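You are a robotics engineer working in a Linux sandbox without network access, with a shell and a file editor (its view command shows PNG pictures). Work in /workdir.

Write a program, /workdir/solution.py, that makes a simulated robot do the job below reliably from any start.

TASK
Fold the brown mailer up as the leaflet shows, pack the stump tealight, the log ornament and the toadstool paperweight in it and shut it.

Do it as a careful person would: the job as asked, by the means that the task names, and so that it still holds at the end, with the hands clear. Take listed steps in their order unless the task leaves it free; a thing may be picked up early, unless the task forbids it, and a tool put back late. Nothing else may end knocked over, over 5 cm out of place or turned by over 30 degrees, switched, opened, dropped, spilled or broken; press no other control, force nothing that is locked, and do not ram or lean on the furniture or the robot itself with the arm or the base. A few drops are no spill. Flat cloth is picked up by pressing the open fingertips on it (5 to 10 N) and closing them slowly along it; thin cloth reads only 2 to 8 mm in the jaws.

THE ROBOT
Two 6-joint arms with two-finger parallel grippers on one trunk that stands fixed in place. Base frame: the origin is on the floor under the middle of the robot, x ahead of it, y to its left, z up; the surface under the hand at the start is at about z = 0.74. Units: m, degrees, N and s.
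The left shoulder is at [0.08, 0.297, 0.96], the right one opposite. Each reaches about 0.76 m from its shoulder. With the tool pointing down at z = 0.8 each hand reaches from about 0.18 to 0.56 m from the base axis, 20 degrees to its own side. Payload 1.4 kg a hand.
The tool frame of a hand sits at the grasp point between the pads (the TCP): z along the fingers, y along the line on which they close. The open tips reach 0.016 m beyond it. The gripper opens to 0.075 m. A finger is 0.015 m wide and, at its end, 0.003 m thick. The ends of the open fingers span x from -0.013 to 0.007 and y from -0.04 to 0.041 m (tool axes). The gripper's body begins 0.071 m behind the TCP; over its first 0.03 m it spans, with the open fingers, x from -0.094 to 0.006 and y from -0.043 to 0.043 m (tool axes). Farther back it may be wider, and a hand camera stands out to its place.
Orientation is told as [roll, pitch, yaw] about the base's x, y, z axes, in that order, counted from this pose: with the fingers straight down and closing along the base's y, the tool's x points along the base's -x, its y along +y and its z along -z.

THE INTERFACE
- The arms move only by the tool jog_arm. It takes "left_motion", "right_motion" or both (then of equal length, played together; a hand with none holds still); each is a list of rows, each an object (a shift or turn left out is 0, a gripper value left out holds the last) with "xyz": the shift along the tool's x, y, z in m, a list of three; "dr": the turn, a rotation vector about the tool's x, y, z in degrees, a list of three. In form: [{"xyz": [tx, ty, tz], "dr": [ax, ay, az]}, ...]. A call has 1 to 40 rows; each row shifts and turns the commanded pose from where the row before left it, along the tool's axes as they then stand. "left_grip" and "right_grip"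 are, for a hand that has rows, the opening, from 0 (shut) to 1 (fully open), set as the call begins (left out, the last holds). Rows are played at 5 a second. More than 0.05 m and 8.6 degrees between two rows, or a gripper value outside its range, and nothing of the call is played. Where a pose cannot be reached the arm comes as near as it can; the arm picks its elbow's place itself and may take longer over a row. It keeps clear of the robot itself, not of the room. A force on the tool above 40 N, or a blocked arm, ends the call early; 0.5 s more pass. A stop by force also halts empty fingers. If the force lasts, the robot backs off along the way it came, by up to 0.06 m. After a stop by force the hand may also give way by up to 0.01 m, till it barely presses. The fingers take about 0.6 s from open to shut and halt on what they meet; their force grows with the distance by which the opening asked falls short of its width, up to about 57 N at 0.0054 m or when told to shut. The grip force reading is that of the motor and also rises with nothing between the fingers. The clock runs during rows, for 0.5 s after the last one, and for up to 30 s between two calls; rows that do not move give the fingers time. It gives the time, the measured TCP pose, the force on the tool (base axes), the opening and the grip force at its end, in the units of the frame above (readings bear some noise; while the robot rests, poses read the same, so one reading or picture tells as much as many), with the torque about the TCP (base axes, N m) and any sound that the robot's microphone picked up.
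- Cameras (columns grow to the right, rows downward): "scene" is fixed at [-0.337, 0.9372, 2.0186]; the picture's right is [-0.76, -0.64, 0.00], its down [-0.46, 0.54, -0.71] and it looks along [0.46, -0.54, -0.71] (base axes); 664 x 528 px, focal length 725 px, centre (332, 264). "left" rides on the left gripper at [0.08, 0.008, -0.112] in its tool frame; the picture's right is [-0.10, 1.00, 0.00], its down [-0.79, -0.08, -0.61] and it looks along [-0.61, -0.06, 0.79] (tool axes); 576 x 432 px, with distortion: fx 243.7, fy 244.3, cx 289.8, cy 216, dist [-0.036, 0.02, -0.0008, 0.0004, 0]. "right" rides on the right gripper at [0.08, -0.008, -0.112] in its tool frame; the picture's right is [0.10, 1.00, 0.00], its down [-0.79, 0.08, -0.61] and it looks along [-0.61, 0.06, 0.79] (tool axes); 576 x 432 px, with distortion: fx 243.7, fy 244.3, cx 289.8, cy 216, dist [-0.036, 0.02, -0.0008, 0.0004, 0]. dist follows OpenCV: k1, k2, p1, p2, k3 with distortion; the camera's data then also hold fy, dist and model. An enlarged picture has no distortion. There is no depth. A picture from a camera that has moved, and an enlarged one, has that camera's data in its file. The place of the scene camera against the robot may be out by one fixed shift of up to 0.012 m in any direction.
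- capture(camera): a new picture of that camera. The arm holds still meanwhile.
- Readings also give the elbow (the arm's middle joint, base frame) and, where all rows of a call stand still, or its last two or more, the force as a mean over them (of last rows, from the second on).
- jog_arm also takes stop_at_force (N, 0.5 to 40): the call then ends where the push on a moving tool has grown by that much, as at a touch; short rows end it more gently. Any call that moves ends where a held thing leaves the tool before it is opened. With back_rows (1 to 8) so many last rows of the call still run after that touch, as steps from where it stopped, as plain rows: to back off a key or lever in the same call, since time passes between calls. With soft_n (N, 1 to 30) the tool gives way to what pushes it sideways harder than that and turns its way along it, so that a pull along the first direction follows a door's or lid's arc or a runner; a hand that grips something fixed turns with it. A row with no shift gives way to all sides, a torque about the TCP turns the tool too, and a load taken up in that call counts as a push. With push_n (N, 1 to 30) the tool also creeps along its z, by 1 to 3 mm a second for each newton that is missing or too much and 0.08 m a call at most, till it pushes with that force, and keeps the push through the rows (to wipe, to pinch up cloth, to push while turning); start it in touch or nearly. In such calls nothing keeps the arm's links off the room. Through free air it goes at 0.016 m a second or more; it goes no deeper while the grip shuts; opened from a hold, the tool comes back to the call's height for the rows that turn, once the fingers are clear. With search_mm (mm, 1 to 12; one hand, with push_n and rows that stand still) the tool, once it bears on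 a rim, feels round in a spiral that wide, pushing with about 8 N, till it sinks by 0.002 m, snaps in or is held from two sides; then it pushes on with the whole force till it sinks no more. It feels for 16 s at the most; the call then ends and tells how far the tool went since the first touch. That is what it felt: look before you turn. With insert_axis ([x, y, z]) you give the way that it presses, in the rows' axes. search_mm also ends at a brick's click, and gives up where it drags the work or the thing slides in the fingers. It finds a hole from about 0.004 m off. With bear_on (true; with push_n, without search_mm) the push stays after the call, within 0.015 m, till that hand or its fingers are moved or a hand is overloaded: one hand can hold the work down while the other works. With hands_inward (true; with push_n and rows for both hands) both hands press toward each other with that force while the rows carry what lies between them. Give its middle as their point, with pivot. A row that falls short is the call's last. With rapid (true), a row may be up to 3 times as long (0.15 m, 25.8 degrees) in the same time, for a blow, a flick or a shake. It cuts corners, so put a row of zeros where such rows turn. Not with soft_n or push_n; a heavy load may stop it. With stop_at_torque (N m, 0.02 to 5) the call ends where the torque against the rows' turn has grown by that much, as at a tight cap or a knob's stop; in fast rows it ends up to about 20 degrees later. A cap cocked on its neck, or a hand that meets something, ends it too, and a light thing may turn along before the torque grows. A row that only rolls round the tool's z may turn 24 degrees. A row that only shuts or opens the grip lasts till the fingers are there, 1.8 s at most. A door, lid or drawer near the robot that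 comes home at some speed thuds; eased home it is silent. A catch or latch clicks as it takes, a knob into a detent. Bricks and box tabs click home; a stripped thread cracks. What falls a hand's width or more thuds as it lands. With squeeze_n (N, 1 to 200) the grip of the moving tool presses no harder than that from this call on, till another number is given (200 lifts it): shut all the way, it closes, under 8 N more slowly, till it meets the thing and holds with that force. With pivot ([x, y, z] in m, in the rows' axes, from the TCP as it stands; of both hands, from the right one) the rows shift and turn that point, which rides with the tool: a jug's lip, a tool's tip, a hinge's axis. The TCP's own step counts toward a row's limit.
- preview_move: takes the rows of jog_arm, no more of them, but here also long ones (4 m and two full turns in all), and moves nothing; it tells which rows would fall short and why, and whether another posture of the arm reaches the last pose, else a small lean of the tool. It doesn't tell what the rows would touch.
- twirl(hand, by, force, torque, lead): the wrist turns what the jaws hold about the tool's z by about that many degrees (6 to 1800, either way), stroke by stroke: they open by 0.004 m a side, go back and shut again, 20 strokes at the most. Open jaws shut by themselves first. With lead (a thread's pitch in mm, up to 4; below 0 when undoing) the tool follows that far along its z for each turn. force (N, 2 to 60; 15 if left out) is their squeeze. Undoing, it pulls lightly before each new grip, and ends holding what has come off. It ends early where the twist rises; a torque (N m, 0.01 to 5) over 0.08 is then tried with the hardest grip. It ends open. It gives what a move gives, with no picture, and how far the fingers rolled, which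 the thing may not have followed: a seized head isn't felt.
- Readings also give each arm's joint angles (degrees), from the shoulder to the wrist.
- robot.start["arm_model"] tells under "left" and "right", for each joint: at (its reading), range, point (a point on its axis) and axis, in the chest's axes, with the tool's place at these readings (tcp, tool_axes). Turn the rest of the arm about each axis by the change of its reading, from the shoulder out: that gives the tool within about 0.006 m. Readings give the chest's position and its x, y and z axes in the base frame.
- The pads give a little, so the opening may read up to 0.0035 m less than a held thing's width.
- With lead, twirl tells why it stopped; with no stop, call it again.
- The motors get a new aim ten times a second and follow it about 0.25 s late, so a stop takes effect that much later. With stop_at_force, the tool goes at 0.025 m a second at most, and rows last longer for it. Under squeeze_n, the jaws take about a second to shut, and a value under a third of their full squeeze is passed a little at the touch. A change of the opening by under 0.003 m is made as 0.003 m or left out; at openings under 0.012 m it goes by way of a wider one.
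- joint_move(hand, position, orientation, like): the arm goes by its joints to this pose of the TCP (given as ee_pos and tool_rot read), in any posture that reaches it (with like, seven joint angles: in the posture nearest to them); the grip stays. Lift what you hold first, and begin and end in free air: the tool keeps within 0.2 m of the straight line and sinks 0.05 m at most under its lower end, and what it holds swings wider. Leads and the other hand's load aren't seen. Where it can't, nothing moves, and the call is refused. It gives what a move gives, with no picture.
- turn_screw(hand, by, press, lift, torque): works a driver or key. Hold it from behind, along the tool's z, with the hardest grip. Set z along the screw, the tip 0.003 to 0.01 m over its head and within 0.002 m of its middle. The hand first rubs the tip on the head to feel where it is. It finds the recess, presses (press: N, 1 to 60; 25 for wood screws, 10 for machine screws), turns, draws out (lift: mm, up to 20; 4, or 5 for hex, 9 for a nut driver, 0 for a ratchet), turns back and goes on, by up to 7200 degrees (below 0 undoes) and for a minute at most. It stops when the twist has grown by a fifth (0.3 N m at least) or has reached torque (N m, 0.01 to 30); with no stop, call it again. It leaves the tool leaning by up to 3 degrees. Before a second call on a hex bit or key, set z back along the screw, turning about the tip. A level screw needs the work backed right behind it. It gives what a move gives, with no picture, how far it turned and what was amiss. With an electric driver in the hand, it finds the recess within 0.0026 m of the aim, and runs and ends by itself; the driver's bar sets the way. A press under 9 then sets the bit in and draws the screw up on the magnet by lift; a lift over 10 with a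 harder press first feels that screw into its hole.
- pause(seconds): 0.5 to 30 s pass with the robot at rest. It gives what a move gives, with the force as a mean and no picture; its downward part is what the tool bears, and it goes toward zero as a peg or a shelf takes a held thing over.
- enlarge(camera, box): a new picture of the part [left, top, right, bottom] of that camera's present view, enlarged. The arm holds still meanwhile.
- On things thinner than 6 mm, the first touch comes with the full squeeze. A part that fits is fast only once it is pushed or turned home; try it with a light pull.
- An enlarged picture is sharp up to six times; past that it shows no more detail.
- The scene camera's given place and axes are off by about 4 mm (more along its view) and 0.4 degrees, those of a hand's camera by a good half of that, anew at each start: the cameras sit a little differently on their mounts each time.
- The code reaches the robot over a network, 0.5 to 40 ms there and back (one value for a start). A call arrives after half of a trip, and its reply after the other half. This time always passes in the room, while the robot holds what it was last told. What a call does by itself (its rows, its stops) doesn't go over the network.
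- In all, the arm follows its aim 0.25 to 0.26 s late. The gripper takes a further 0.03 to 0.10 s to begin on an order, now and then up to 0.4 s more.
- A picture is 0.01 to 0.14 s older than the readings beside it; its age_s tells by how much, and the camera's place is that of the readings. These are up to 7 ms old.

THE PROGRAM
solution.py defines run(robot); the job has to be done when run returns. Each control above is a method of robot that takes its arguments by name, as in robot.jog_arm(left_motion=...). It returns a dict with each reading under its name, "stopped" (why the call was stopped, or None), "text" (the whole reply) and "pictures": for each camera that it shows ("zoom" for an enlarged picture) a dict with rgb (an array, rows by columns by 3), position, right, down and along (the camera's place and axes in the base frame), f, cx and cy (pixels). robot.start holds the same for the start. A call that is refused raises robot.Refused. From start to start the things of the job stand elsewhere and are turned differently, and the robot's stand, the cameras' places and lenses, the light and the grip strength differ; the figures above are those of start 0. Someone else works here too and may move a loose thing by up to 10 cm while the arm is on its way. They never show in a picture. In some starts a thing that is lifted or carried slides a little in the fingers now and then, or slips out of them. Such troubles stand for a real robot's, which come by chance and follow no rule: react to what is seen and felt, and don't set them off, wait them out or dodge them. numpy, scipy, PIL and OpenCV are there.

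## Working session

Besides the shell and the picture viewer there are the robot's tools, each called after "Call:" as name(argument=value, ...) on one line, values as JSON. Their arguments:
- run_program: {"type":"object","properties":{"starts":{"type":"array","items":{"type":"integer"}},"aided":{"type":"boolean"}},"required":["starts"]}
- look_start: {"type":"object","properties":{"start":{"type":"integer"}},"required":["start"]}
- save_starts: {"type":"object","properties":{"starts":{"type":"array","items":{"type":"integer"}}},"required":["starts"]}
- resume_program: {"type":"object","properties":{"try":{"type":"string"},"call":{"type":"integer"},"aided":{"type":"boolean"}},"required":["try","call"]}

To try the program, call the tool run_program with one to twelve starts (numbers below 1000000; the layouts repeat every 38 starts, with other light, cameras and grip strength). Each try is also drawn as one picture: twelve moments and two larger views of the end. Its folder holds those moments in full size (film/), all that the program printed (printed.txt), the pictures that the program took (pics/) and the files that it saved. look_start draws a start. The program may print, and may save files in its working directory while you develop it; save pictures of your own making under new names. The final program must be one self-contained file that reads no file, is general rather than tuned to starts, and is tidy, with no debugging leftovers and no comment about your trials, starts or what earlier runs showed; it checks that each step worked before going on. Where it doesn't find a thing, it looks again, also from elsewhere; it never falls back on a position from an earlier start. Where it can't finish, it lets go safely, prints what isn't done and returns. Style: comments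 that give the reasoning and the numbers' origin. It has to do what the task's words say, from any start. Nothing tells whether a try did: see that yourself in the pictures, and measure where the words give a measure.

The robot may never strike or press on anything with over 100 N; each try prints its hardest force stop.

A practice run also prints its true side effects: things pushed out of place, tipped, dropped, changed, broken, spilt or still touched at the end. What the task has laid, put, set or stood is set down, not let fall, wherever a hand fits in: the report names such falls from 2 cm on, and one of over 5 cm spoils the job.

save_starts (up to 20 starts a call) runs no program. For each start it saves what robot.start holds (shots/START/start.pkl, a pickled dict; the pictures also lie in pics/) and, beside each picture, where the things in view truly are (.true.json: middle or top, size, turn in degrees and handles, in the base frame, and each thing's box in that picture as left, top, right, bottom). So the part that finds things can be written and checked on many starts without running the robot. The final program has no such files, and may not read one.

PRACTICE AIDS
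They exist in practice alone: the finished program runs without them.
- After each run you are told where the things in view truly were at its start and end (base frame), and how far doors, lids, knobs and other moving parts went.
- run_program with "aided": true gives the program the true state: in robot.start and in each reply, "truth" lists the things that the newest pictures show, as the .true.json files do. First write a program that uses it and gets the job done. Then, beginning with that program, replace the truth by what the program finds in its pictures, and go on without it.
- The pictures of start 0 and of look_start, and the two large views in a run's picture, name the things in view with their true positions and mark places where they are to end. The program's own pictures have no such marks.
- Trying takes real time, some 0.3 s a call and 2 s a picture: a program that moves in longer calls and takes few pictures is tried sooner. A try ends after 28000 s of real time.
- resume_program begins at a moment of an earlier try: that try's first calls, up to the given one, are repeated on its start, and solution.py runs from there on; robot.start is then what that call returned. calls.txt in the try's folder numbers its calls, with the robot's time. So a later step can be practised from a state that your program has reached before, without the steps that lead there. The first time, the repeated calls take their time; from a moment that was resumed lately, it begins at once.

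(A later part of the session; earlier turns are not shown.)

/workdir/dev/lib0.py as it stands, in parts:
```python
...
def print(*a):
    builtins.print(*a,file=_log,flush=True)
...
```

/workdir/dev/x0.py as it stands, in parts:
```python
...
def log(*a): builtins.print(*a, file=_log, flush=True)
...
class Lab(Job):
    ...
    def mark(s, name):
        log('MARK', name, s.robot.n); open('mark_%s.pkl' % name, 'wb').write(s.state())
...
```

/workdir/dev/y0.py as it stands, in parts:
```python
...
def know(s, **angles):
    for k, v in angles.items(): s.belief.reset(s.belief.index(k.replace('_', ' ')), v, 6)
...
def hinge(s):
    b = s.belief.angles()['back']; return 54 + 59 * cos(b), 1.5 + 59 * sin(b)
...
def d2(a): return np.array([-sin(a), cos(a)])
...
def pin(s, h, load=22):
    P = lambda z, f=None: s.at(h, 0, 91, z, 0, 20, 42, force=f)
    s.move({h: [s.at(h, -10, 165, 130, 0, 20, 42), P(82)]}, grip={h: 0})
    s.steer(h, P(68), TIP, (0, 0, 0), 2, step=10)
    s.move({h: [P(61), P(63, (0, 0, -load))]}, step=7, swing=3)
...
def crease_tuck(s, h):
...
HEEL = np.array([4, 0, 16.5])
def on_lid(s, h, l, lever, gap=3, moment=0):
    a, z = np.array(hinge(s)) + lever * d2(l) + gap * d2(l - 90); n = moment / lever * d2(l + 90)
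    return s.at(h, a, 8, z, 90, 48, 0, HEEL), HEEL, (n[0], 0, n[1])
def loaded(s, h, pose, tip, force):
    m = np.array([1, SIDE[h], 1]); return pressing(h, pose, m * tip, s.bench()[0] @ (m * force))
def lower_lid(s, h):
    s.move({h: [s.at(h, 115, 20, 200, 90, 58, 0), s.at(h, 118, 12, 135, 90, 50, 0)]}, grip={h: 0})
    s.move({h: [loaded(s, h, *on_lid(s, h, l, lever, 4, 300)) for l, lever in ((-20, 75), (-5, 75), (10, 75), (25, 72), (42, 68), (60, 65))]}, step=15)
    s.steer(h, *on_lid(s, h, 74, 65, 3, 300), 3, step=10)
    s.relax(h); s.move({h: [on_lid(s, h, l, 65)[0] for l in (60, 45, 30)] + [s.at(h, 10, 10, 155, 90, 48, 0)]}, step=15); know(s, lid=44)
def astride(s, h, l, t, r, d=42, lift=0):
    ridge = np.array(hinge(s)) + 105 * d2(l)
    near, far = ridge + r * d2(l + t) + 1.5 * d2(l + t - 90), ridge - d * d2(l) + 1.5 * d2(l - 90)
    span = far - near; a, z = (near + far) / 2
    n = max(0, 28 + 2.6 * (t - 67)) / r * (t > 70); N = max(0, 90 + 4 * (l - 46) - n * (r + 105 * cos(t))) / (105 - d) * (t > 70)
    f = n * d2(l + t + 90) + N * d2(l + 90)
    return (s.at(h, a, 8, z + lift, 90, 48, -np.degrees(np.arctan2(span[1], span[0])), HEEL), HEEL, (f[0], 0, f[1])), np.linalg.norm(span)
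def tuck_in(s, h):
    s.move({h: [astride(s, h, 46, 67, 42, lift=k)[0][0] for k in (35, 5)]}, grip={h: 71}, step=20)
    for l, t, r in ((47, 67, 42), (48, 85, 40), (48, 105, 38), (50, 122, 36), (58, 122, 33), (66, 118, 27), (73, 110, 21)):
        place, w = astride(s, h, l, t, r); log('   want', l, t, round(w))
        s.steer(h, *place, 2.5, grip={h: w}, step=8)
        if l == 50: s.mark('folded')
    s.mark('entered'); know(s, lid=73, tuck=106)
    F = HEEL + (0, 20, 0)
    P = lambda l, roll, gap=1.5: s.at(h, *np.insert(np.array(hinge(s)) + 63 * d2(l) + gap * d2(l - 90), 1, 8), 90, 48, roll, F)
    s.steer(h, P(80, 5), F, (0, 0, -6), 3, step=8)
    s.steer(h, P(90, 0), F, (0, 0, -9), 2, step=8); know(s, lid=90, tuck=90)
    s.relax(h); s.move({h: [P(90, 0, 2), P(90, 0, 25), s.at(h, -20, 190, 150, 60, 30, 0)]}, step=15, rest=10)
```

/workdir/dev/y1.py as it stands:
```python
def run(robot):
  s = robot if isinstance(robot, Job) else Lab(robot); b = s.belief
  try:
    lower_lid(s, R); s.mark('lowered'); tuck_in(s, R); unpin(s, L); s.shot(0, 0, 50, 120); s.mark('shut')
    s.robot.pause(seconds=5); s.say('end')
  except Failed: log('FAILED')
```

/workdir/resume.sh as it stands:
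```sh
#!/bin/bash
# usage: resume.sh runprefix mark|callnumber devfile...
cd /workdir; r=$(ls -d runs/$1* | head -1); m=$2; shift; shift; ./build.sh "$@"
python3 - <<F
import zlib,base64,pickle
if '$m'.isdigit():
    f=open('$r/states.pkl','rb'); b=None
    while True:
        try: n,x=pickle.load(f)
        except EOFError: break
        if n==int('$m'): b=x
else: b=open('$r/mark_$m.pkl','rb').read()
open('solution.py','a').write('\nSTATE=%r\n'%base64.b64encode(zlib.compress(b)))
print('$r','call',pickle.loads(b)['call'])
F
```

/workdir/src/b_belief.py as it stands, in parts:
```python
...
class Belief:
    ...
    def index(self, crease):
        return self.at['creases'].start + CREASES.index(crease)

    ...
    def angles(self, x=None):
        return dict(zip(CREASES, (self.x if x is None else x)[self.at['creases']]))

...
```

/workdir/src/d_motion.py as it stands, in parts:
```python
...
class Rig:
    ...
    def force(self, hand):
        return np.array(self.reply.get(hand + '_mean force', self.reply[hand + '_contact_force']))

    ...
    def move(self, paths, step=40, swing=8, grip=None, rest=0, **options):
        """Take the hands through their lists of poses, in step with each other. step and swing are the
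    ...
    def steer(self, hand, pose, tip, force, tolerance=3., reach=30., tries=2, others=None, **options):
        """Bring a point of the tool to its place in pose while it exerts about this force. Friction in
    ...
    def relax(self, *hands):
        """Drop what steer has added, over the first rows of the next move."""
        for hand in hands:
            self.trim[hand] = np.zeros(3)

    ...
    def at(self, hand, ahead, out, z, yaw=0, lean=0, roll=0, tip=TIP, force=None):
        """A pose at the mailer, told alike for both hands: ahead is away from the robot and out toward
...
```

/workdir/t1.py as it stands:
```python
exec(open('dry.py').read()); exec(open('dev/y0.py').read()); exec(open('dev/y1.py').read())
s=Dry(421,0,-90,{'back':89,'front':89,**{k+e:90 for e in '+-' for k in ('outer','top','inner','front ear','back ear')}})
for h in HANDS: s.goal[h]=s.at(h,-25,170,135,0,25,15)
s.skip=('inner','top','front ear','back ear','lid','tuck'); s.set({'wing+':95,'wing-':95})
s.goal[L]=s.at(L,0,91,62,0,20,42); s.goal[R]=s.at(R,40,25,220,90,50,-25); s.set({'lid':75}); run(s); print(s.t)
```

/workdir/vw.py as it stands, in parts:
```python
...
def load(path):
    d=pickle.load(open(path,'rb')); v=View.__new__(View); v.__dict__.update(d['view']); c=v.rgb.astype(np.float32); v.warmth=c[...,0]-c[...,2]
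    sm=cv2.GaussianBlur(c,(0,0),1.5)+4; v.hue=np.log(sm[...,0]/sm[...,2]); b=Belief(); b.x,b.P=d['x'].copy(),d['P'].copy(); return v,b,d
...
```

Call:
resume_program(try="048_start22", call=293, aided=true)

```text
start 22: the program ran to its end; ended at 551 s after 36 calls; force stops 0; side effects: none; picture: runs/050_start22/film.png
truly, at the start (base frame, m): brown mailer middle [0.407, 0.004, 0.741], turned -101.0 degrees; stump tealight middle [0.324, 0.222, 0.75], turned 47.0 degrees; brown mailer inside top [0.411, 0.003, 0.743], turned -101.0 degrees; log ornament middle [0.447, 0.277, 0.75], turned -112.0 degrees; toadstool paperweight middle [0.598, -0.297, 0.75], turned -25.0 degrees; brown mailer left front ear middle [0.348, 0.131, 0.741], turned to -0.0 degrees (shut 90.0, open 0.0); brown mailer right front ear middle [0.304, -0.092, 0.741], turned to -0.0 degrees (shut 90.0, open 0.0); brown mailer front wall middle [0.325, 0.02, 0.741], turned to 0.0 degrees (shut 90.0, open 0.0); brown mailer left outer wall middle [0.43, 0.125, 0.741], turned to -0.0 degrees (shut 90.0, open 0.0); brown mailer left wall top middle [0.437, 0.157, 0.741], turned to 0.0 degrees (shut 90.0, open 0.0); brown mailer left inner wall middle [0.443, 0.189, 0.741], turned to 0.0 degrees (shut 90.0, open 0.0); brown mailer right outer wall middle [0.383, -0.117, 0.741], turned to -0.0 degrees (shut 90.0, open 0.0); brown mailer right wall top middle [0.377, -0.149, 0.741], turned to 0.0 degrees (shut 90.0, open 0.0); brown mailer right inner wall middle [0.371, -0.181, 0.741], turned to 0.0 degrees (shut 90.0, open 0.0); brown mailer left back ear middle [0.509, 0.1, 0.741], turned to 0.0 degrees (shut 90.0, open 0.0); brown mailer right back ear middle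 [0.466, -0.123, 0.741], turned to 0.0 degrees (shut 90.0, open 0.0)
truly, at the end (base frame, m): brown mailer middle [0.418, -0.005, 0.741], turned -90.0 degrees; stump tealight middle [0.33, 0.395, 0.75], turned 48.0 degrees; log ornament middle [0.447, 0.277, 0.75], turned -112.0 degrees; toadstool paperweight middle [0.598, -0.297, 0.75], turned -25.0 degrees; brown mailer left wall top middle [0.417, 0.085, 0.8], turned to 93.2 degrees (shut 90.0, open 0.0); brown mailer left outer wall middle [0.417, 0.089, 0.771], turned to 89.5 degrees (shut 90.0, open 0.0); brown mailer left lid wing middle [0.418, 0.075, 0.777], turned to 94.6 degrees (shut 90.0, open 0.0); brown mailer left inner wall middle [0.417, 0.082, 0.771], turned to 86.1 degrees (shut 90.0, open 0.0); brown mailer right wall top middle [0.418, -0.095, 0.8], turned to 91.6 degrees (shut 90.0, open 0.0); brown mailer lid middle [0.418, -0.005, 0.798], turned to 91.4 degrees (shut 90.0, open 0.0); brown mailer right outer wall middle [0.418, -0.098, 0.771], turned to 89.5 degrees (shut 90.0, open 0.0); brown mailer right front ear middle [0.388, -0.095, 0.77], turned to 89.5 degrees (shut 90.0, open 0.0); brown mailer tuck flap middle [0.367, -0.005, 0.77], turned to 88.1 degrees (shut 90.0, open 0.0); brown mailer right lid wing middle [0.419, -0.085, 0.777], turned to 94.8 degrees (shut 90.0, open 0.0); brown mailer right inner wall middle [0.418, -0.091, 0.771], turned to 87.7 degrees (shut 90.0, open 0.0); brown mailer front wall middle [0.364, -0.005, 0.771], turned to 89.4 degrees (shut 90.0, open 0.0)
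truly, parts that move: brown mailer left front ear turns from 90 (shut) to 0 (open) degrees: -0 at the start, -0 to 90.8 on the way, 89.5 at the end; brown mailer right front ear turns from 90 (shut) to 0 (open) degrees: -0 at the start, -0 to 89.5 on the way, 89.5 at the end; brown mailer front wall turns from 90 (shut) to 0 (open) degrees: 0 at the start, 0 to 90.3 on the way, 89.4 at the end; brown mailer left outer wall turns from 90 (shut) to 0 (open) degrees: -0 at the start, -0 to 90.5 on the way, 89.5 at the end; brown mailer left wall top turns from 90 (shut) to 0 (open) degrees: 0 at the start, 0 to 93.2 on the way, 93.2 at the end; brown mailer left inner wall turns from 90 (shut) to 0 (open) degrees: 0 at the start, 0 to 86.2 on the way, 86.1 at the end; brown mailer right outer wall turns from 90 (shut) to 0 (open) degrees: -0 at the start, -0 to 89.5 on the way, 89.5 at the end; brown mailer right wall top turns from 90 (shut) to 0 (open) degrees: 0 at the start, 0 to 92 on the way, 91.6 at the end
```

```bash
cd /workdir && ./LS 050
```

```text
== /workdir/runs/050_start22
506s lower_lid:295 R (-25,14,76)>(-6,6,92) F(-2,0,-2) w0 | lid:65 tuck:67 (416,-3,-90,0)
507s lower_lid:296 R (-27,15,61)>(-14,8,77) F(1,-1,-4) w0 | lid:80 tuck:67 (416,-3,-90,0)
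508s lower_lid:297 R (-27,15,61)>(-13,7,79) F(1,0,-1) w0 | lid:78 tuck:67 (416,-3,-90,0)
508s lower_lid:298 R (-27,15,61)>(-7,4,84) F(0,0,-2) w0 | lid:73 tuck:67 (416,-3,-90,0)
511s lower_lid:299 R (10,10,155)>(12,10,154) F(-2,1,0) w0 | lid:42 tuck:67 (416,-3,-90,0)
MARK lowered 299
513s tuck_in:300 R (-25,4,119)>(-20,4,124) F(0,0,-1) w71 | tuck:67 lid:42 (416,-4,-90,0)
   want 47 67 72
513s tuck_in:301 R (-26,4,112)>(-23,4,117) F(-1,0,-1) w71 | tuck:67 lid:46 (416,-4,-90,0)
514s tuck_in:302 R (-26,4,112)>(-25,4,113) F(-1,1,-1) w71 | tuck:67 lid:48 (416,-4,-90,0)
   want 48 85 62
515s tuck_in:303 R (-18,8,102)>(-25,4,100) F(-1,0,-1) w62 | tuck:80 lid:56 (416,-4,-90,0)
516s tuck_in:304 R (-18,8,102)>(-24,4,103) F(1,-1,0) w62 | tuck:79 lid:54 (416,-4,-90,0)
517s tuck_in:305 R (-18,8,102)>(-22,5,107) F(2,-1,0) w62 | tuck:79 lid:53 (416,-4,-90,0)
   want 48 105 51
518s tuck_in:306 R (-8,10,98)>(-19,6,104) F(0,1,-1) w51 | tuck:98 lid:54 (417,-4,-90,0)
   want 50 122 41
518s tuck_in:307 R (-6,13,91)>(-19,6,97) F(2,1,-2) w41 | tuck:111 lid:58 (417,-4,-90,0)
519s tuck_in:308 R (-6,13,91)>(-18,6,98) F(1,-1,-2) w41 | tuck:112 lid:58 (417,-4,-90,0)
520s tuck_in:309 R (-6,13,91)>(-17,6,96) F(4,-1,-2) w41 | tuck:115 lid:59 (417,-4,-90,0)
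MARK folded 309
   want 58 122 40
521s tuck_in:310 R (-11,15,82)>(-16,6,89) F(2,-1,-2) w41 | tuck:121 lid:63 (417,-4,-90,0)
523s tuck_in:311 R (-11,15,82)>(-15,6,89) F(3,-1,-2) w40 | tuck:123 lid:63 (417,-4,-90,0)
524s tuck_in:312 R (-11,15,82)>(-15,6,90) F(2,0,-1) w40 | tuck:123 lid:63 (417,-4,-90,0)
   want 66 118 40
524s tuck_in:313 R (-11,17,76)>(-16,5,88) F(5,-2,-2) w40 | tuck:123 lid:64 (417,-4,-90,0)
525s tuck_in:314 R (-11,17,76)>(-18,4,86) F(0,-1,-3) w40 | tuck:123 lid:65 (417,-4,-90,0)
526s tuck_in:315 R (-11,17,76)>(-18,4,84) F(1,-2,-3) w40 | tuck:123 lid:66 (417,-4,-90,0)
   want 73 110 42
527s tuck_in:316 R (-6,17,73)>(-16,5,84) F(4,-4,-2) w41 | tuck:124 lid:66 (417,-4,-90,0)
528s tuck_in:317 R (-6,17,73)>(-19,3,81) F(2,-1,-4) w41 | tuck:123 lid:68 (417,-4,-90,0)
528s tuck_in:318 R (-6,17,73)>(-19,4,79) F(-1,1,-2) w41 | tuck:123 lid:70 (417,-4,-90,0)
MARK entered 318
530s tuck_in:319 R (-43,20,51)>(-21,2,89) F(4,-8,-14) w43 | tuck:118 lid:65 (417,-4,-90,0)
531s tuck_in:320 R (-43,20,51)>(-21,2,85) F(5,-13,-20) w43 | tuck:116 lid:70 (417,-4,-90,0)
532s tuck_in:321 R (-43,20,51)>(-43,-10,62) F(2,-1,-10) w43 | tuck:88 lid:91 (417,-4,-90,0)
533s tuck_in:322 R (-57,30,25)>(-40,-23,58) F(0,-1,-13) w43 | lid:91 tuck:88 (417,-4,-90,0)
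534s tuck_in:323 R (-57,30,25)>(-31,4,59) F(1,1,-12) w43 | lid:92 tuck:88 (418,-4,-90,0)
535s tuck_in:324 R (-57,30,25)>(-31,6,59) F(1,2,-9) w43 | lid:92 tuck:88 (418,-4,-90,0)
541s tuck_in:325 R (-20,190,150)>(-19,188,149) F(0,0,0) w43 | lid:91 tuck:88 (418,-4,-90,0)
544s unpin:326 L (0,91,66)>(0,92,66) F(-3,0,1) w0 | lid:91 tuck:88 (418,-5,-90,0)
545s unpin:327 L (-10,130,105)>(-12,131,104) F(3,1,0) w0 | lid:91 tuck:88 (418,-5,-90,0)
MARK shut 328
545s end | lid:91 tuck:88 (418,-5,-90,0)
```

```bash
cd /workdir && python3 - <<'E'
s=open('dev/y0.py').read()
s=s[:s.index('def astride(')]
s+='''def tuck_in(s, h):
    N = HEEL - (0, 32, 0)
    def P(radius, angle, lift=0):
        a, z = np.array(hinge(s)) + radius * d2(angle); return s.at(h, a, 8, z + lift, 90, 48, 0, N)
    s.move({h: [P(128, 57, 30), P(128, 57)]}, grip={h: 64}, step=20)
    s.move({h: [loaded(s, h, P(*k), N, (f, 0, -1.5)) for *k, f in ((116, 62, 1), (105, 66, 2))]}, step=8)
    for radius, angle, f in ((96.5, 70, (3, 0, -2)), (96.5, 76, (2, 0, -3)), (96.5, 80, (1, 0, -5)), (99, 83, (0, 0, -7))):
        s.steer(h, P(radius, angle), N, f, 2, step=6)
    s.mark('entered'); know(s, lid=73, tuck=106)
    s.relax(h); s.move({h: [loaded(s, h, P(*k), N, (0, 0, -f)) for *k, f in ((105, 86, 9), (109, 89, 12))]}, step=6); know(s, lid=90, tuck=90)
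    s.move({h: [P(109, 89, 1), P(109, 89, 25), s.at(h, -20, 190, 150, 60, 30, 0)]}, step=15, rest=10)
'''
s=s.replace("s.steer(h, *on_lid(s, h, 74, 65, 3, 300), 3, step=10)","s.steer(h, *on_lid(s, h, 73, 65, 3, 220), 4, step=10)").replace("[s.at(h, 10, 10, 155, 90, 48, 0)]","[s.at(h, 10, 10, 160, 90, 48, 0)]")
open('dev/y0.py','w').write(s)
E
sed -i "s/lower_lid(s, R); s.mark('lowered'); //" dev/y1.py; python3 t1.py; ./resume.sh 050_start22 lowered y0 y1
```

```text
17.2
runs/050_start22 call 299
```

Call:
resume_program(try="050_start22", call=299, aided=true)

```text
start 22: the program ran to its end; ended at 543 s after 20 calls; force stops 0; side effects: none; picture: runs/051_start22/film.png
truly, at the start (base frame, m): brown mailer middle [0.407, 0.004, 0.741], turned -101.0 degrees; stump tealight middle [0.324, 0.222, 0.75], turned 47.0 degrees; brown mailer inside top [0.411, 0.003, 0.743], turned -101.0 degrees; log ornament middle [0.447, 0.277, 0.75], turned -112.0 degrees; toadstool paperweight middle [0.598, -0.297, 0.75], turned -25.0 degrees; brown mailer left front ear middle [0.348, 0.131, 0.741], turned to -0.0 degrees (shut 90.0, open 0.0); brown mailer right front ear middle [0.304, -0.092, 0.741], turned to -0.0 degrees (shut 90.0, open 0.0); brown mailer front wall middle [0.325, 0.02, 0.741], turned to 0.0 degrees (shut 90.0, open 0.0); brown mailer left outer wall middle [0.43, 0.125, 0.741], turned to -0.0 degrees (shut 90.0, open 0.0); brown mailer left wall top middle [0.437, 0.157, 0.741], turned to 0.0 degrees (shut 90.0, open 0.0); brown mailer left inner wall middle [0.443, 0.189, 0.741], turned to 0.0 degrees (shut 90.0, open 0.0); brown mailer right outer wall middle [0.383, -0.117, 0.741], turned to -0.0 degrees (shut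 90.0, open 0.0); brown mailer right wall top middle [0.377, -0.149, 0.741], turned to 0.0 degrees (shut 90.0, open 0.0); brown mailer right inner wall middle [0.371, -0.181, 0.741], turned to 0.0 degrees (shut 90.0, open 0.0); brown mailer left back ear middle [0.509, 0.1, 0.741], turned to 0.0 degrees (shut 90.0, open 0.0); brown mailer right back ear middle [0.466, -0.123, 0.741], turned to 0.0 degrees (shut 90.0, open 0.0)
truly, at the end (base frame, m): brown mailer middle [0.419, -0.004, 0.741], turned -89.0 degrees; stump tealight middle [0.33, 0.395, 0.75], turned 48.0 degrees; brown mailer inside top [0.423, -0.004, 0.743], turned -89.0 degrees; log ornament middle [0.447, 0.277, 0.75], turned -112.0 degrees; toadstool paperweight middle [0.598, -0.297, 0.75], turned -25.0 degrees; brown mailer left lid wing middle [0.416, 0.076, 0.816], turned to 94.6 degrees (shut 90.0, open 0.0); brown mailer left wall top middle [0.418, 0.086, 0.8], turned to 93.2 degrees (shut 90.0, open 0.0); brown mailer left outer wall middle [0.418, 0.089, 0.771], turned to 89.6 degrees (shut 90.0, open 0.0); brown mailer left front ear middle [0.388, 0.085, 0.769], turned to 89.5 degrees (shut 90.0, open 0.0); brown mailer left inner wall middle [0.418, 0.082, 0.771], turned to 86.1 degrees (shut 90.0, open 0.0); brown mailer right lid wing middle [0.419, -0.085, 0.816], turned to 94.8 degrees (shut 90.0, open 0.0); brown mailer lid middle [0.431, -0.004, 0.833], turned to 51.0 degrees (shut 90.0, open 0.0); brown mailer right wall top middle [0.421, -0.095, 0.8], turned to 91.9 degrees (shut 90.0, open 0.0); brown mailer tuck flap middle [0.367, -0.005, 0.854], turned to 63.1 degrees (shut 90.0, open 0.0); brown mailer right outer wall middle [0.421, -0.098, 0.771], turned to 89.5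 degrees (shut 90.0, open 0.0); brown mailer front wall middle [0.366, -0.005, 0.771], turned to 90.7 degrees (shut 90.0, open 0.0)
truly, parts that move: brown mailer left front ear turns from 90 (shut) to 0 (open) degrees: -0 at the start, -0 to 90.1 on the way, 89.5 at the end; brown mailer right front ear turns from 90 (shut) to 0 (open) degrees: -0 at the start, -0 to -0 on the way, -0 at the end; brown mailer front wall turns from 90 (shut) to 0 (open) degrees: 0 at the start, 0 to 91.3 on the way, 90.7 at the end; brown mailer left outer wall turns from 90 (shut) to 0 (open) degrees: -0 at the start, -0 to 90.4 on the way, 89.6 at the end; brown mailer left wall top turns from 90 (shut) to 0 (open) degrees: 0 at the start, 0 to 93.2 on the way, 93.2 at the end; brown mailer left inner wall turns from 90 (shut) to 0 (open) degrees: 0 at the start, 0 to 86.1 on the way, 86.1 at the end; brown mailer right outer wall turns from 90 (shut) to 0 (open) degrees: -0 at the start, -0 to 89.5 on the way, 89.5 at the end; brown mailer right wall top turns from 90 (shut) to 0 (open) degrees: 0 at the start, 0 to 92 on the way, 91.9 at the end
```

```bash
cd /workdir && ./LS 051
```

```text
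== /workdir/runs/051_start22
514s tuck_in:301 R (1,8,103)>(-13,4,106) F(4,0,-3) w64 | lid:59 tuck:81 (416,-4,-90,0)
515s tuck_in:302 R (12,9,94)>(-12,5,96) F(4,-1,-2) w64 | lid:64 tuck:91 (417,-4,-90,0)
516s tuck_in:303 R (12,9,94)>(-11,5,92) F(7,-1,-3) w64 | lid:66 tuck:94 (417,-4,-90,0)
517s tuck_in:304 R (12,9,94)>(-10,5,91) F(7,-3,-3) w64 | lid:66 tuck:94 (417,-4,-90,0)
518s tuck_in:305 R (1,11,78)>(-13,5,84) F(4,-2,-6) w64 | lid:70 tuck:90 (417,-4,-90,0)
519s tuck_in:306 R (1,11,78)>(-12,5,84) F(8,-4,-6) w65 | lid:70 tuck:90 (417,-4,-90,0)
520s tuck_in:307 R (1,11,78)>(-11,4,84) F(9,-5,-8) w65 | lid:70 tuck:91 (417,-4,-90,0)
521s tuck_in:308 R (-10,16,61)>(-11,3,83) F(8,-7,-12) w65 | lid:71 tuck:90 (417,-4,-90,0)
522s tuck_in:309 R (-10,16,61)>(-11,2,83) F(9,-8,-14) w66 | lid:71 tuck:90 (418,-4,-90,0)
523s tuck_in:310 R (-10,16,61)>(-11,-2,82) F(9,-7,-15) w66 | lid:73 tuck:88 (418,-4,-90,0)
524s tuck_in:311 R (-24,21,46)>(-13,-7,74) F(6,-1,-11) w65 | lid:84 tuck:68 back:87 (418,-4,-90,0)
525s tuck_in:312 R (-24,21,46)>(19,2,68) F(0,0,-10) w64 | lid:86 (420,-4,-89,0)
526s tuck_in:313 R (-24,21,46)>(-5,5,70) F(-3,1,-8) w64 | lid:86 tuck:51 (420,-4,-89,0)
MARK entered 313
528s tuck_in:314 R (-45,34,18)>(-17,1,68) F(-1,1,-10) w64 | lid:86 tuck:47 (420,-4,-89,0)
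534s tuck_in:315 R (-20,190,150)>(-18,188,150) F(0,0,1) w64 | lid:51 tuck:63 (420,-4,-89,0)
536s unpin:316 L (0,91,66)>(1,92,66) F(0,1,0) w0 | lid:51 tuck:63 (419,-4,-89,0)
537s unpin:317 L (-10,130,105)>(-9,131,104) F(-2,1,2) w0 | lid:51 tuck:63 (419,-4,-89,0)
MARK shut 318
537s end | lid:51 tuck:63 (419,-4,-89,0)
```

```bash
cd /workdir && python3 - <<'E'
s=open('dev/y0.py').read()
s=s[:s.index('def tuck_in(')]
s+='''def astride(s, h, l, t, r, d, force=(0, 0), lift=0):
    ridge = np.array(hinge(s)) + 105 * d2(l)
    near, far = ridge + r * d2(l + t) + 2 * d2(l + t - 90), ridge - d * d2(l) + 2.5 * d2(l - 90)
    span = far - near; a, z = (near + far) / 2
    return (s.at(h, a, 8, z + lift, 90, 48, -np.degrees(np.arctan2(span[1], span[0])), HEEL), HEEL, (force[0], 0, -force[1])), np.linalg.norm(span)
def tuck_in(s, h):
    l = s.belief.angles()['lid']
    s.move({h: [astride(s, h, l, 67, 42, 42, lift=k)[0][0] for k in (35, 4)]}, grip={h: 72}, step=20)
    for k in ((49, 67, 43, 41, (-1, 2)), (49, 85, 43, 48, (0, 2)), (49, 101, 43, 55, (1, 3)), (49, 117, 42, 62, (1, 4)), (57, 117, 35, 63, (1, 5)), (64, 113, 28, 62, (0, 6)), (72, 106, 20, 60, (-1, 7))):
        place, w = astride(s, h, *k); log('   want', k[:2], round(w))
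        s.steer(h, *place, 2.5, reach=15, grip={h: w}, step=8)
        if k[:2] == (49, 117): s.mark('folded')
    s.mark('entered'); know(s, lid=73, tuck=106)
    s.relax(h); s.move({h: [loaded(s, h, *astride(s, h, *k)[0]) for k in ((81, 98, 11, 57, (-1, 9)), (90, 90, 0, 56, (0, 12)))]}, step=6); know(s, lid=90, tuck=90)
    s.move({h: [astride(s, h, 90, 90, 0, 56, lift=k)[0][0] for k in (1, 25)] + [s.at(h, -20, 190, 150, 60, 30, 0)]}, step=15, rest=10)
'''
s=s.replace("(42, 68), (60, 65))]}, step=15)","(42, 68), (54, 65))]}, step=15)").replace("on_lid(s, h, 73, 65, 3, 220), 4","on_lid(s, h, 65, 65, 3, 220), 3").replace("for l in (60, 45, 30)] + [s.at(h, 10, 10, 160, 90, 48, 0)]}, step=15); know(s, lid=44)","for l in (55, 40, 25)] + [s.at(h, 20, 10, 170, 90, 48, 0)]}, step=15); know(s, lid=36)")
open('dev/y0.py','w').write(s)
E
sed -i "s/    tuck_in(s, R)/    lower_lid(s, R); s.mark('lowered'); tuck_in(s, R)/" dev/y1.py; python3 t1.py; ./resume.sh 048_start22 tuck y0 y1
```

```text
   want (49, 67) 73
   want (49, 85) 70
   want (49, 101) 66
   want (49, 117) 61
   want (57, 117) 60
tuck_in:218 card 4 (r0 plate/wing+)
   want (64, 113) 60
tuck_in:218 card 2 (r0 plate/wing+)
   want (72, 106) 61
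tuck_in:218 card -2 (r0 plate/wing+)
27.19999999999999
runs/048_start22 call 293
```

Call:
resume_program(try="048_start22", call=293, aided=true)

```text
start 22: the program ran to its end; ended at 543 s after 27 calls; force stops 0; side effects: none; picture: runs/052_start22/film.png
truly, at the start (base frame, m): brown mailer middle [0.407, 0.004, 0.741], turned -101.0 degrees; stump tealight middle [0.324, 0.222, 0.75], turned 47.0 degrees; brown mailer inside top [0.411, 0.003, 0.743], turned -101.0 degrees; log ornament middle [0.447, 0.277, 0.75], turned -112.0 degrees; toadstool paperweight middle [0.598, -0.297, 0.75], turned -25.0 degrees; brown mailer left front ear middle [0.348, 0.131, 0.741], turned to -0.0 degrees (shut 90.0, open 0.0); brown mailer right front ear middle [0.304, -0.092, 0.741], turned to -0.0 degrees (shut 90.0, open 0.0); brown mailer front wall middle [0.325, 0.02, 0.741], turned to 0.0 degrees (shut 90.0, open 0.0); brown mailer left outer wall middle [0.43, 0.125, 0.741], turned to -0.0 degrees (shut 90.0, open 0.0); brown mailer left wall top middle [0.437, 0.157, 0.741], turned to 0.0 degrees (shut 90.0, open 0.0); brown mailer left inner wall middle [0.443, 0.189, 0.741], turned to 0.0 degrees (shut 90.0, open 0.0); brown mailer right outer wall middle [0.383, -0.117, 0.741], turned to -0.0 degrees (shut 90.0, open 0.0); brown mailer right wall top middle [0.377, -0.149, 0.741], turned to 0.0 degrees (shut 90.0, open 0.0); brown mailer right inner wall middle [0.371, -0.181, 0.741], turned to 0.0 degrees (shut 90.0, open 0.0); brown mailer left back ear middle [0.509, 0.1, 0.741], turned to 0.0 degrees (shut 90.0, open 0.0); brown mailer right back ear middle [0.466, -0.123, 0.741], turned to 0.0 degrees (shut 90.0,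 open 0.0)
truly, at the end (base frame, m): brown mailer middle [0.417, -0.004, 0.741], turned -90.0 degrees; stump tealight middle [0.33, 0.395, 0.75], turned 48.0 degrees; brown mailer inside top [0.421, -0.004, 0.743], turned -90.0 degrees; log ornament middle [0.447, 0.277, 0.75], turned -112.0 degrees; toadstool paperweight middle [0.598, -0.297, 0.75], turned -25.0 degrees; brown mailer left lid wing middle [0.421, 0.076, 0.828], turned to 94.6 degrees (shut 90.0, open 0.0); brown mailer left wall top middle [0.417, 0.086, 0.8], turned to 93.2 degrees (shut 90.0, open 0.0); brown mailer left outer wall middle [0.417, 0.089, 0.771], turned to 89.5 degrees (shut 90.0, open 0.0); brown mailer left front ear middle [0.387, 0.086, 0.77], turned to 89.5 degrees (shut 90.0, open 0.0); brown mailer left inner wall middle [0.417, 0.082, 0.771], turned to 86.1 degrees (shut 90.0, open 0.0); brown mailer right lid wing middle [0.42, -0.084, 0.828], turned to 94.8 degrees (shut 90.0, open 0.0); brown mailer right wall top middle [0.416, -0.094, 0.8], turned to 91.8 degrees (shut 90.0, open 0.0); brown mailer tuck flap middle [0.38, -0.004, 0.874], turned to 67.9 degrees (shut 90.0, open 0.0); brown mailer lid middle [0.437, -0.004, 0.841], turned to 38.3 degrees (shut 90.0, open 0.0); brown mailer right outer wall middle [0.416, -0.098, 0.771], turned to 89.5 degrees (shut 90.0, open 0.0); brown mailer right inner wall middle [0.416, -0.091, 0.771], turned to 87.5 degrees (shut 90.0, open 0.0)
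truly, parts that move: brown mailer left front ear turns from 90 (shut) to 0 (open) degrees: -0 at the start, -0 to 90.1 on the way, 89.5 at the end; brown mailer right front ear turns from 90 (shut) to 0 (open) degrees: -0 at the start, -0 to -0 on the way, -0 at the end; brown mailer front wall turns from 90 (shut) to 0 (open) degrees: 0 at the start, 0 to 90.3 on the way, 90.2 at the end; brown mailer left outer wall turns from 90 (shut) to 0 (open) degrees: -0 at the start, -0 to 90.4 on the way, 89.5 at the end; brown mailer left wall top turns from 90 (shut) to 0 (open) degrees: 0 at the start, 0 to 93.2 on the way, 93.2 at the end; brown mailer left inner wall turns from 90 (shut) to 0 (open) degrees: 0 at the start, 0 to 86.1 on the way, 86.1 at the end; brown mailer right outer wall turns from 90 (shut) to 0 (open) degrees: -0 at the start, -0 to 89.5 on the way, 89.5 at the end; brown mailer right wall top turns from 90 (shut) to 0 (open) degrees: 0 at the start, 0 to 92 on the way, 91.8 at the end
```

```bash
cd /workdir && ./LS 052
```

```text
== /workdir/runs/052_start22
506s lower_lid:295 R (-22,13,81)>(-5,3,100) F(-4,1,-1) w0 | lid:59 tuck:67 (416,-3,-90,0)
507s lower_lid:296 R (-20,12,76)>(-3,5,91) F(-3,0,-3) w0 | lid:66 tuck:67 (416,-3,-90,0)
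509s lower_lid:297 R (20,10,170)>(22,9,167) F(0,0,1) w0 | tuck:67 lid:32 (416,-3,-90,0)
MARK lowered 297
511s tuck_in:298 R (-14,4,131)>(-11,2,137) F(-2,0,-1) w72 | tuck:67 lid:32 (416,-4,-90,0)
   want (49, 67) 73
513s tuck_in:299 R (-38,9,100)>(-28,4,108) F(-4,1,-2) w72 | tuck:69 lid:50 (416,-4,-90,0)
   want (49, 85) 70
514s tuck_in:300 R (-27,9,93)>(-24,5,100) F(0,0,-1) w72 | tuck:80 lid:52 (416,-4,-90,0)
514s tuck_in:301 R (-27,9,93)>(-25,4,100) F(2,-1,0) w72 | tuck:80 lid:52 (416,-4,-90,0)
515s tuck_in:302 R (-27,9,93)>(-23,5,103) F(1,-1,0) w72 | tuck:80 lid:51 (416,-4,-90,0)
   want (49, 101) 66
516s tuck_in:303 R (-16,12,85)>(-15,6,98) F(2,-1,-2) w66 | tuck:96 lid:51 (416,-4,-90,0)
517s tuck_in:304 R (-16,12,85)>(-16,5,95) F(0,-1,-2) w66 | tuck:98 lid:52 (416,-4,-90,0)
   want (49, 117) 61
518s tuck_in:305 R (-10,14,76)>(-10,5,92) F(4,-3,-5) w60 | lid:53 tuck:112 (416,-4,-90,0)
519s tuck_in:306 R (-10,14,76)>(-8,5,90) F(4,-2,-2) w60 | lid:54 tuck:116 (416,-4,-90,0)
MARK folded 306
   want (57, 117) 60
520s tuck_in:307 R (-16,17,66)>(-7,4,86) F(1,0,-5) w60 | lid:56 tuck:120 (417,-4,-90,0)
520s tuck_in:308 R (-16,17,66)>(-8,4,85) F(1,-1,-5) w60 | lid:57 tuck:120 (417,-4,-90,0)
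   want (64, 113) 60
522s tuck_in:309 R (-30,20,55)>(-9,3,84) F(-1,-1,-6) w60 | lid:58 tuck:120 (417,-4,-90,0)
522s tuck_in:310 R (-30,20,55)>(-10,3,82) F(-1,-2,-8) w60 | lid:59 tuck:120 (417,-4,-90,0)
523s tuck_in:311 R (-30,20,55)>(-10,3,82) F(-1,0,-5) w60 | lid:60 tuck:120 (417,-4,-90,0)
   want (72, 106) 61
524s tuck_in:312 R (-44,23,44)>(-13,3,78) F(-1,-1,-8) w60 | lid:63 tuck:119 (417,-4,-90,0)
525s tuck_in:313 R (-44,23,44)>(-14,3,77) F(-4,2,-4) w61 | lid:64 tuck:119 (417,-4,-90,0)
526s tuck_in:314 R (-44,23,44)>(-15,3,76) F(-6,2,-2) w61 | lid:65 tuck:119 (417,-4,-90,0)
MARK entered 314
528s tuck_in:315 R (-58,38,14)>(-13,4,73) F(7,-7,-17) w61 | lid:68 tuck:119 (417,-4,-90,0)
534s tuck_in:316 R (-20,190,150)>(-17,188,150) F(-1,0,0) w60 | lid:38 tuck:68 (417,-4,-90,0)
537s unpin:317 L (0,91,66)>(0,92,66) F(0,0,1) w0 | lid:38 tuck:68 (417,-4,-90,0)
538s unpin:318 L (-10,130,105)>(-7,132,105) F(-2,1,1) w0 | tuck:68 lid:38 (417,-4,-90,0)
MARK shut 319
538s end | tuck:68 lid:38 (417,-4,-90,0)
```

```bash
cd /workdir && python3 - <<'E'
s=open('dev/y0.py').read()
s=s[:s.index('def tuck_in(')]
s+='''def tuck_in(s, h):
    l = s.belief.angles()['lid']
    s.move({h: [astride(s, h, l, 67, 42, 42, lift=k)[0][0] for k in (35, 4)]}, grip={h: 72}, step=20)
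    for k in ((48, 67, 43, 41, (-1, 2)), (48, 85, 43, 45, (0, 2)), (48, 102, 42, 50, (1, 2)), (49, 118, 40, 55, (1, 2)), (59, 118, 40, 55, (0, 3)), (70, 118, 40, 55, (0, 3))):
        place, w = astride(s, h, *k); log('   want', k[:2], round(w))
        s.steer(h, *place, 2.5, reach=15, grip={h: w}, step=8)
        if k[:2] == (49, 118): s.mark('folded')
    s.mark('entered'); know(s, lid=73, tuck=106)
    F = HEEL + (0, 35, 0)
    def P(l, tilt, gap=2.5):
        a, z = np.array(hinge(s)) + 50 * d2(l) + gap * d2(l - 90); return s.at(h, a, 8, z, 90, 48, -tilt, F)
    s.relax(h); s.move({h: [loaded(s, h, P(l, tilt), F, (-1, 0, -f)) for l, tilt, f in ((72, 20, 6), (75, 5, 6), (82, 0, 8), (90, 0, 12))]}, grip={h: 70}, step=6, swing=6); know(s, lid=90, tuck=90)
    s.move({h: [P(90, 0, 3), P(90, 0, 25), s.at(h, -20, 190, 150, 60, 30, 0)]}, step=15, rest=10)
'''
s=s.replace("know(s, lid=36)","know(s, lid=33)")
open('dev/y0.py','w').write(s)
E
sed -i "s/lower_lid(s, R); s.mark('lowered'); /know(s, lid=33); /" dev/y1.py; python3 t1.py; ./resume.sh 052_start22 lowered y0 y1
```

```text
   want (48, 67) 73
   want (48, 85) 68
   want (48, 102) 62
   want (49, 118) 54
   want (59, 118) 54
tuck_in:218 card 5 (r0 plate/wing+)
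   want (70, 118) 54
tuck_in:218 card 3 (r0 plate/wing+)
19.099999999999998
runs/052_start22 call 297
```

Call:
resume_program(try="052_start22", call=297, aided=true)

```text
start 22: the program ran to its end; ended at 542 s after 19 calls; force stops 0; side effects: none; picture: runs/053_start22/film.png
truly, at the start (base frame, m): brown mailer middle [0.407, 0.004, 0.741], turned -101.0 degrees; stump tealight middle [0.324, 0.222, 0.75], turned 47.0 degrees; brown mailer inside top [0.411, 0.003, 0.743], turned -101.0 degrees; log ornament middle [0.447, 0.277, 0.75], turned -112.0 degrees; toadstool paperweight middle [0.598, -0.297, 0.75], turned -25.0 degrees; brown mailer left front ear middle [0.348, 0.131, 0.741], turned to -0.0 degrees (shut 90.0, open 0.0); brown mailer right front ear middle [0.304, -0.092, 0.741], turned to -0.0 degrees (shut 90.0, open 0.0); brown mailer front wall middle [0.325, 0.02, 0.741], turned to 0.0 degrees (shut 90.0, open 0.0); brown mailer left outer wall middle [0.43, 0.125, 0.741], turned to -0.0 degrees (shut 90.0, open 0.0); brown mailer left wall top middle [0.437, 0.157, 0.741], turned to 0.0 degrees (shut 90.0, open 0.0); brown mailer left inner wall middle [0.443, 0.189, 0.741], turned to 0.0 degrees (shut 90.0, open 0.0); brown mailer right outer wall middle [0.383, -0.117, 0.741], turned to -0.0 degrees (shut 90.0, open 0.0); brown mailer right wall top middle [0.377, -0.149, 0.741], turned to 0.0 degrees (shut 90.0, open 0.0); brown mailer right inner wall middle [0.371, -0.181, 0.741], turned to 0.0 degrees (shut 90.0, open 0.0); brown mailer left back ear middle [0.509, 0.1, 0.741], turned to 0.0 degrees (shut 90.0, open 0.0); brown mailer right back ear middle [0.466, -0.123, 0.741], turned to 0.0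 degrees (shut 90.0, open 0.0)
truly, at the end (base frame, m): brown mailer middle [0.417, -0.004, 0.741], turned -91.0 degrees; stump tealight middle [0.33, 0.395, 0.75], turned 48.0 degrees; brown mailer inside top [0.421, -0.004, 0.743], turned -91.0 degrees; log ornament middle [0.447, 0.277, 0.75], turned -112.0 degrees; toadstool paperweight middle [0.598, -0.297, 0.75], turned -25.0 degrees; brown mailer left wall top middle [0.417, 0.086, 0.8], turned to 93.3 degrees (shut 90.0, open 0.0); brown mailer left outer wall middle [0.417, 0.089, 0.771], turned to 89.5 degrees (shut 90.0, open 0.0); brown mailer left front ear middle [0.387, 0.086, 0.77], turned to 89.5 degrees (shut 90.0, open 0.0); brown mailer left lid wing middle [0.418, 0.076, 0.777], turned to 94.7 degrees (shut 90.0, open 0.0); brown mailer left inner wall middle [0.417, 0.082, 0.771], turned to 86.0 degrees (shut 90.0, open 0.0); brown mailer right wall top middle [0.416, -0.094, 0.8], turned to 91.7 degrees (shut 90.0, open 0.0); brown mailer lid middle [0.417, -0.004, 0.798], turned to 91.2 degrees (shut 90.0, open 0.0); brown mailer right outer wall middle [0.416, -0.098, 0.771], turned to 89.5 degrees (shut 90.0, open 0.0); brown mailer right front ear middle [0.385, -0.094, 0.77], turned to 89.5 degrees (shut 90.0, open 0.0); brown mailer right lid wing middle [0.417, -0.084, 0.777], turned to 94.9 degrees (shut 90.0, open 0.0); brown mailer right inner wall middle [0.416, -0.09, 0.771], turned to 87.6 degrees (shut 90.0, open 0.0)
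truly, parts that move: brown mailer left front ear turns from 90 (shut) to 0 (open) degrees: -0 at the start, -0 to 90.6 on the way, 89.5 at the end; brown mailer right front ear turns from 90 (shut) to 0 (open) degrees: -0 at the start, -0 to 89.5 on the way, 89.5 at the end; brown mailer front wall turns from 90 (shut) to 0 (open) degrees: 0 at the start, 0 to 90.3 on the way, 89.2 at the end; brown mailer left outer wall turns from 90 (shut) to 0 (open) degrees: -0 at the start, -0 to 90.4 on the way, 89.5 at the end; brown mailer left wall top turns from 90 (shut) to 0 (open) degrees: 0 at the start, 0 to 93.3 on the way, 93.3 at the end; brown mailer left inner wall turns from 90 (shut) to 0 (open) degrees: 0 at the start, 0 to 86.1 on the way, 86 at the end; brown mailer right outer wall turns from 90 (shut) to 0 (open) degrees: -0 at the start, -0 to 89.5 on the way, 89.5 at the end; brown mailer right wall top turns from 90 (shut) to 0 (open) degrees: 0 at the start, 0 to 92 on the way, 91.7 at the end
```

```bash
cd /workdir && ./LS 053
```

```text
== /workdir/runs/053_start22
   want (48, 67) 73
513s tuck_in:299 R (-37,9,102)>(-27,4,108) F(1,-1,-2) w72 | tuck:68 lid:50 (416,-4,-90,0)
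513s tuck_in:300 R (-37,9,102)>(-28,5,110) F(-2,0,-1) w72 | tuck:68 lid:49 (416,-4,-90,0)
   want (48, 85) 68
514s tuck_in:301 R (-27,9,96)>(-26,6,103) F(2,0,-1) w68 | tuck:77 lid:52 (416,-4,-90,0)
515s tuck_in:302 R (-27,9,96)>(-26,5,105) F(1,-1,-1) w68 | tuck:77 lid:51 (416,-4,-90,0)
516s tuck_in:303 R (-27,9,96)>(-24,4,104) F(2,-1,-2) w68 | tuck:80 lid:51 (416,-4,-90,0)
   want (48, 102) 62
517s tuck_in:304 R (-14,9,92)>(-16,6,98) F(2,-1,-2) w62 | tuck:99 lid:52 (416,-4,-90,0)
   want (49, 118) 54
518s tuck_in:305 R (-8,9,88)>(-12,5,97) F(2,-1,-2) w54 | tuck:111 lid:52 (416,-4,-90,0)
518s tuck_in:306 R (-8,9,88)>(-11,5,95) F(3,-1,-1) w54 | tuck:114 lid:53 (417,-4,-90,0)
MARK folded 306
   want (59, 118) 54
520s tuck_in:307 R (-24,13,68)>(-15,3,81) F(-2,0,-3) w54 | lid:64 tuck:118 (417,-4,-90,0)
520s tuck_in:308 R (-24,13,68)>(-14,4,80) F(2,-2,-3) w54 | lid:64 tuck:118 (417,-4,-90,0)
521s tuck_in:309 R (-24,13,68)>(-14,4,81) F(1,-1,-2) w54 | lid:64 tuck:118 (417,-4,-90,0)
   want (70, 118) 54
522s tuck_in:310 R (-29,14,52)>(-17,4,69) F(0,1,-2) w54 | tuck:117 lid:74 (417,-4,-90,0)
MARK entered 310
526s tuck_in:311 R (-81,40,13)>(-40,4,62) F(2,0,-12) w70 | lid:91 tuck:88 (417,-4,-91,0)
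533s tuck_in:312 R (-20,190,150)>(-19,187,150) F(0,0,1) w70 | lid:91 tuck:88 (417,-4,-91,0)
536s unpin:313 L (0,91,66)>(-1,91,66) F(-1,0,2) w0 | lid:91 tuck:88 (417,-4,-91,0)
537s unpin:314 L (-10,130,105)>(-8,131,105) F(-1,0,1) w0 | lid:91 (417,-4,-91,0)
MARK shut 315
537s end | lid:91 (417,-4,-91,0)
```

```bash
cd /workdir && cp dev/y0.py dev/y0_053.py
cat t_table.py | head -50; python3 - <<'E'
import json,glob,numpy as np
names=set()
for k in range(38):
    T={}
    for f in glob.glob(f'shots/{k}/pics/*.true.json'):
        d=json.load(open(f))
        for t in (d if isinstance(d,list) else d['things']): T[t['name']]=t
    names|={n for n in T if not n.startswith('brown mailer')}
    g=lambda n:'(%4d %4d %4d)'%(T[n]['centre'][0]*1000,T[n]['centre'][1]*1000,T[n]['yaw']) if n in T else '      -        '
    print('%2d'%k,g('brown mailer'),'S',g('stump tealight'),'L',g('log ornament'),'T',g('toadstool paperweight'))
print(names)
E
```

```text
import pickle
for f in('a_geom','b_belief','c_vision'): exec(open(f'src/{f}.py').read())
ims=[]
for s in range(38):
    S=pickle.load(open(f'/workdir/shots/{s}/start.pkl','rb')); b=Belief(); v=View('scene',S['pictures']['scene'],S)
    g=np.stack(np.meshgrid(np.arange(950,50,-5.),np.arange(650,-600,-5.),indexing='ij'),-1)
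    im,seen=table_map(b,v,v.rgb,g); im=(255*(im/255)**.6).astype(np.uint8); 
    for x in (200,400,600,800): im[(950-x)//5,::5]=(255,255,0)
    cv2.putText(im,str(s),(5,20),0,.6,(255,0,0),2); ims.append(im)
ims+=[ims[0]*0]*4
cv2.imwrite('/workdir/v/a.png',np.vstack([np.hstack(ims[k:k+7]) for k in range(0,42,7)])[:,:,::-1])
 0 ( 444  121  -66) S ( 555  380  -37) L ( 369  401 -105) T ( 460 -317    6)
 1 ( 456   78 -111) S ( 373  433  106) L ( 462  455   41) T ( 452 -186  -81)
 2 ( 540  -48  108) S ( 370   99 -112) L ( 362  329  146) T ( 458 -311  -72)
 3 ( 379 -120 -118) S ( 267   58   12) L ( 314  325   37) T ( 330 -460  -46)
 4 ( 323   85  -30) S ( 328  381  111) L ( 242  309  117) T ( 321 -295   -4)
 5 ( 431   27 -107) S ( 391  279   -1) L ( 630  201 -147) T ( 419 -331  -12)
 6 ( 319 -148  -53) S ( 359  133  -81) L ( 292  240 -110) T ( 267 -382  165)
 7 ( 275  159 -118) S ( 494  328  -33) L ( 381  455 -158) T ( 313  -93    3)
 8 ( 365   35  -84) S ( 314  386  125) L ( 247  288   57) T ( 338 -290  -94)
 9 ( 374   22 -131) S ( 456  319   77) L ( 303  261 -134) T ( 421 -309  -55)
10 ( 339  117 -109) S ( 455  406  -11) L ( 630  299 -104) T ( 478 -321   94)
11 ( 406  141  -96) S ( 398  418  173) L ( 296  422    9) T ( 433 -268  -55)
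12 ( 416  -58   55) S ( 376  252 -164) L ( 497  338   62) T ( 510 -246 -157)
13 ( 343   92  -70) S ( 360  417 -131) L ( 468  428   35) T ( 555 -131  172)
14 ( 548   44   70) S ( 544  369 -152) L ( 372  307  126) T ( 481 -236  169)
15 ( 475  193 -102) S ( 489  470  -13) L ( 513  558   96) T ( 595 -112  138)
16 ( 343  -22 -115) S ( 640  332  115) L ( 489  305  101) T ( 455 -301  -48)
17 ( 407  131  176) S ( 396  418   46) L ( 639  258  -26) T ( 380 -246  -32)
18 ( 336   93  -68) S ( 264  384   44) L ( 285  511  -51) T ( 238 -148  179)
19 ( 323  -65  -18) S ( 444  260  160) L ( 253  433 -161) T ( 469 -253  -12)
20 ( 405   87  -84) S ( 617  336  -89) L ( 492  313  100) T ( 406 -281   74)
21 ( 415   24 -123) S ( 536  416   27) L ( 568  273  153) T ( 391 -319  -21)
22 ( 407    4 -101) S ( 324  222   47) L ( 447  277 -112) T ( 598 -297  -25)
23 ( 426   35  128) S ( 337  428  -67) L ( 417  252  -47) T ( 310 -329  170)
24 ( 289   87  -91) S ( 280  397  168) L ( 458  357  166) T ( 502 -192 -151)
25 ( 375   24  -74) S ( 395  351  171) L ( 594  300   91) T ( 539 -203 -149)
26 ( 385   50  -97) S ( 339  505  -36) L ( 329  342  -90) T ( 460 -200  174)
27 ( 350  102  -80) S ( 568  289 -173) L ( 376  467  124) T ( 473 -163 -138)
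28 ( 481   62  -60) S ( 449  503  -50) L ( 366  322  -38) T ( 414 -226  -53)
29 ( 401  -56  -80) S ( 538  193 -144) L ( 516  333 -136) T ( 597 -314  -68)
30 ( 455   11  -68) S ( 458  375  141) L ( 628  319    9) T ( 419 -224   82)
31 ( 568  -49  106) S ( 609  499   -7) L ( 501  439   71) T ( 503 -292  154)
32 ( 447   39   24) S ( 404  362   43) L ( 491  398  -55) T ( 363 -155 -134)
33 ( 298  -93  -82) S ( 362  397  108) L ( 243  233 -168) T ( 488 -280  -67)
34 ( 386  -25   74) S ( 261  418  -98) L ( 481  246  140) T ( 308 -333   98)
35 ( 392   73  -35) S ( 305  376  -89) L ( 356  514 -166) T ( 296 -272 -147)
36 ( 349  -84 -101) S ( 309  179   81) L ( 490  219 -157) T ( 407 -386  -55)
37 ( 472  135 -149) S ( 623  387 -166) L ( 358  314  -39) T ( 476 -168  -41)
{'stump tealight', 'resin scale', 'log ornament', 'toadstool paperweight'}
```

```bash
cd /workdir && python3 t_table.py && grep -l "resin scale" shots/*/pics/*.true.json | head; grep -h -A12 "resin scale" $(grep -l "resin scale" shots/*/pics/*.true.json | head -1) | tr -d '\n ' | cut -c1-400
```

```text
shots/12/pics/000_left.true.json
shots/12/pics/000_right.true.json
shots/12/pics/000_scene.true.json
shots/23/pics/000_left.true.json
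shots/23/pics/000_right.true.json
shots/23/pics/000_scene.true.json
shots/25/pics/000_left.true.json
shots/25/pics/000_right.true.json
shots/25/pics/000_scene.true.json
shots/26/pics/000_left.true.json
{"time_s":0.0,"things":[{"name":"brownmailer","centre":[0.416,-0.058,0.741],"size":[0.186,0.108,0.003],"yaw":55.0,"tilt":0,"foot_top_z":[0.74,0.743],"box":[102,139,226,227]},{"name":"stumptealight","centre":[0.376,0.252,0.75],"size":[0.051,0.051,0.02],"yaw":-164.0,"tilt":0,"foot_top_z":[0.74,0.76],"box":[328,135,362,170]},{"name":"brownmailerinside","top":[0.413,-0.055,0.743],"size":[0.142,0.081],
```

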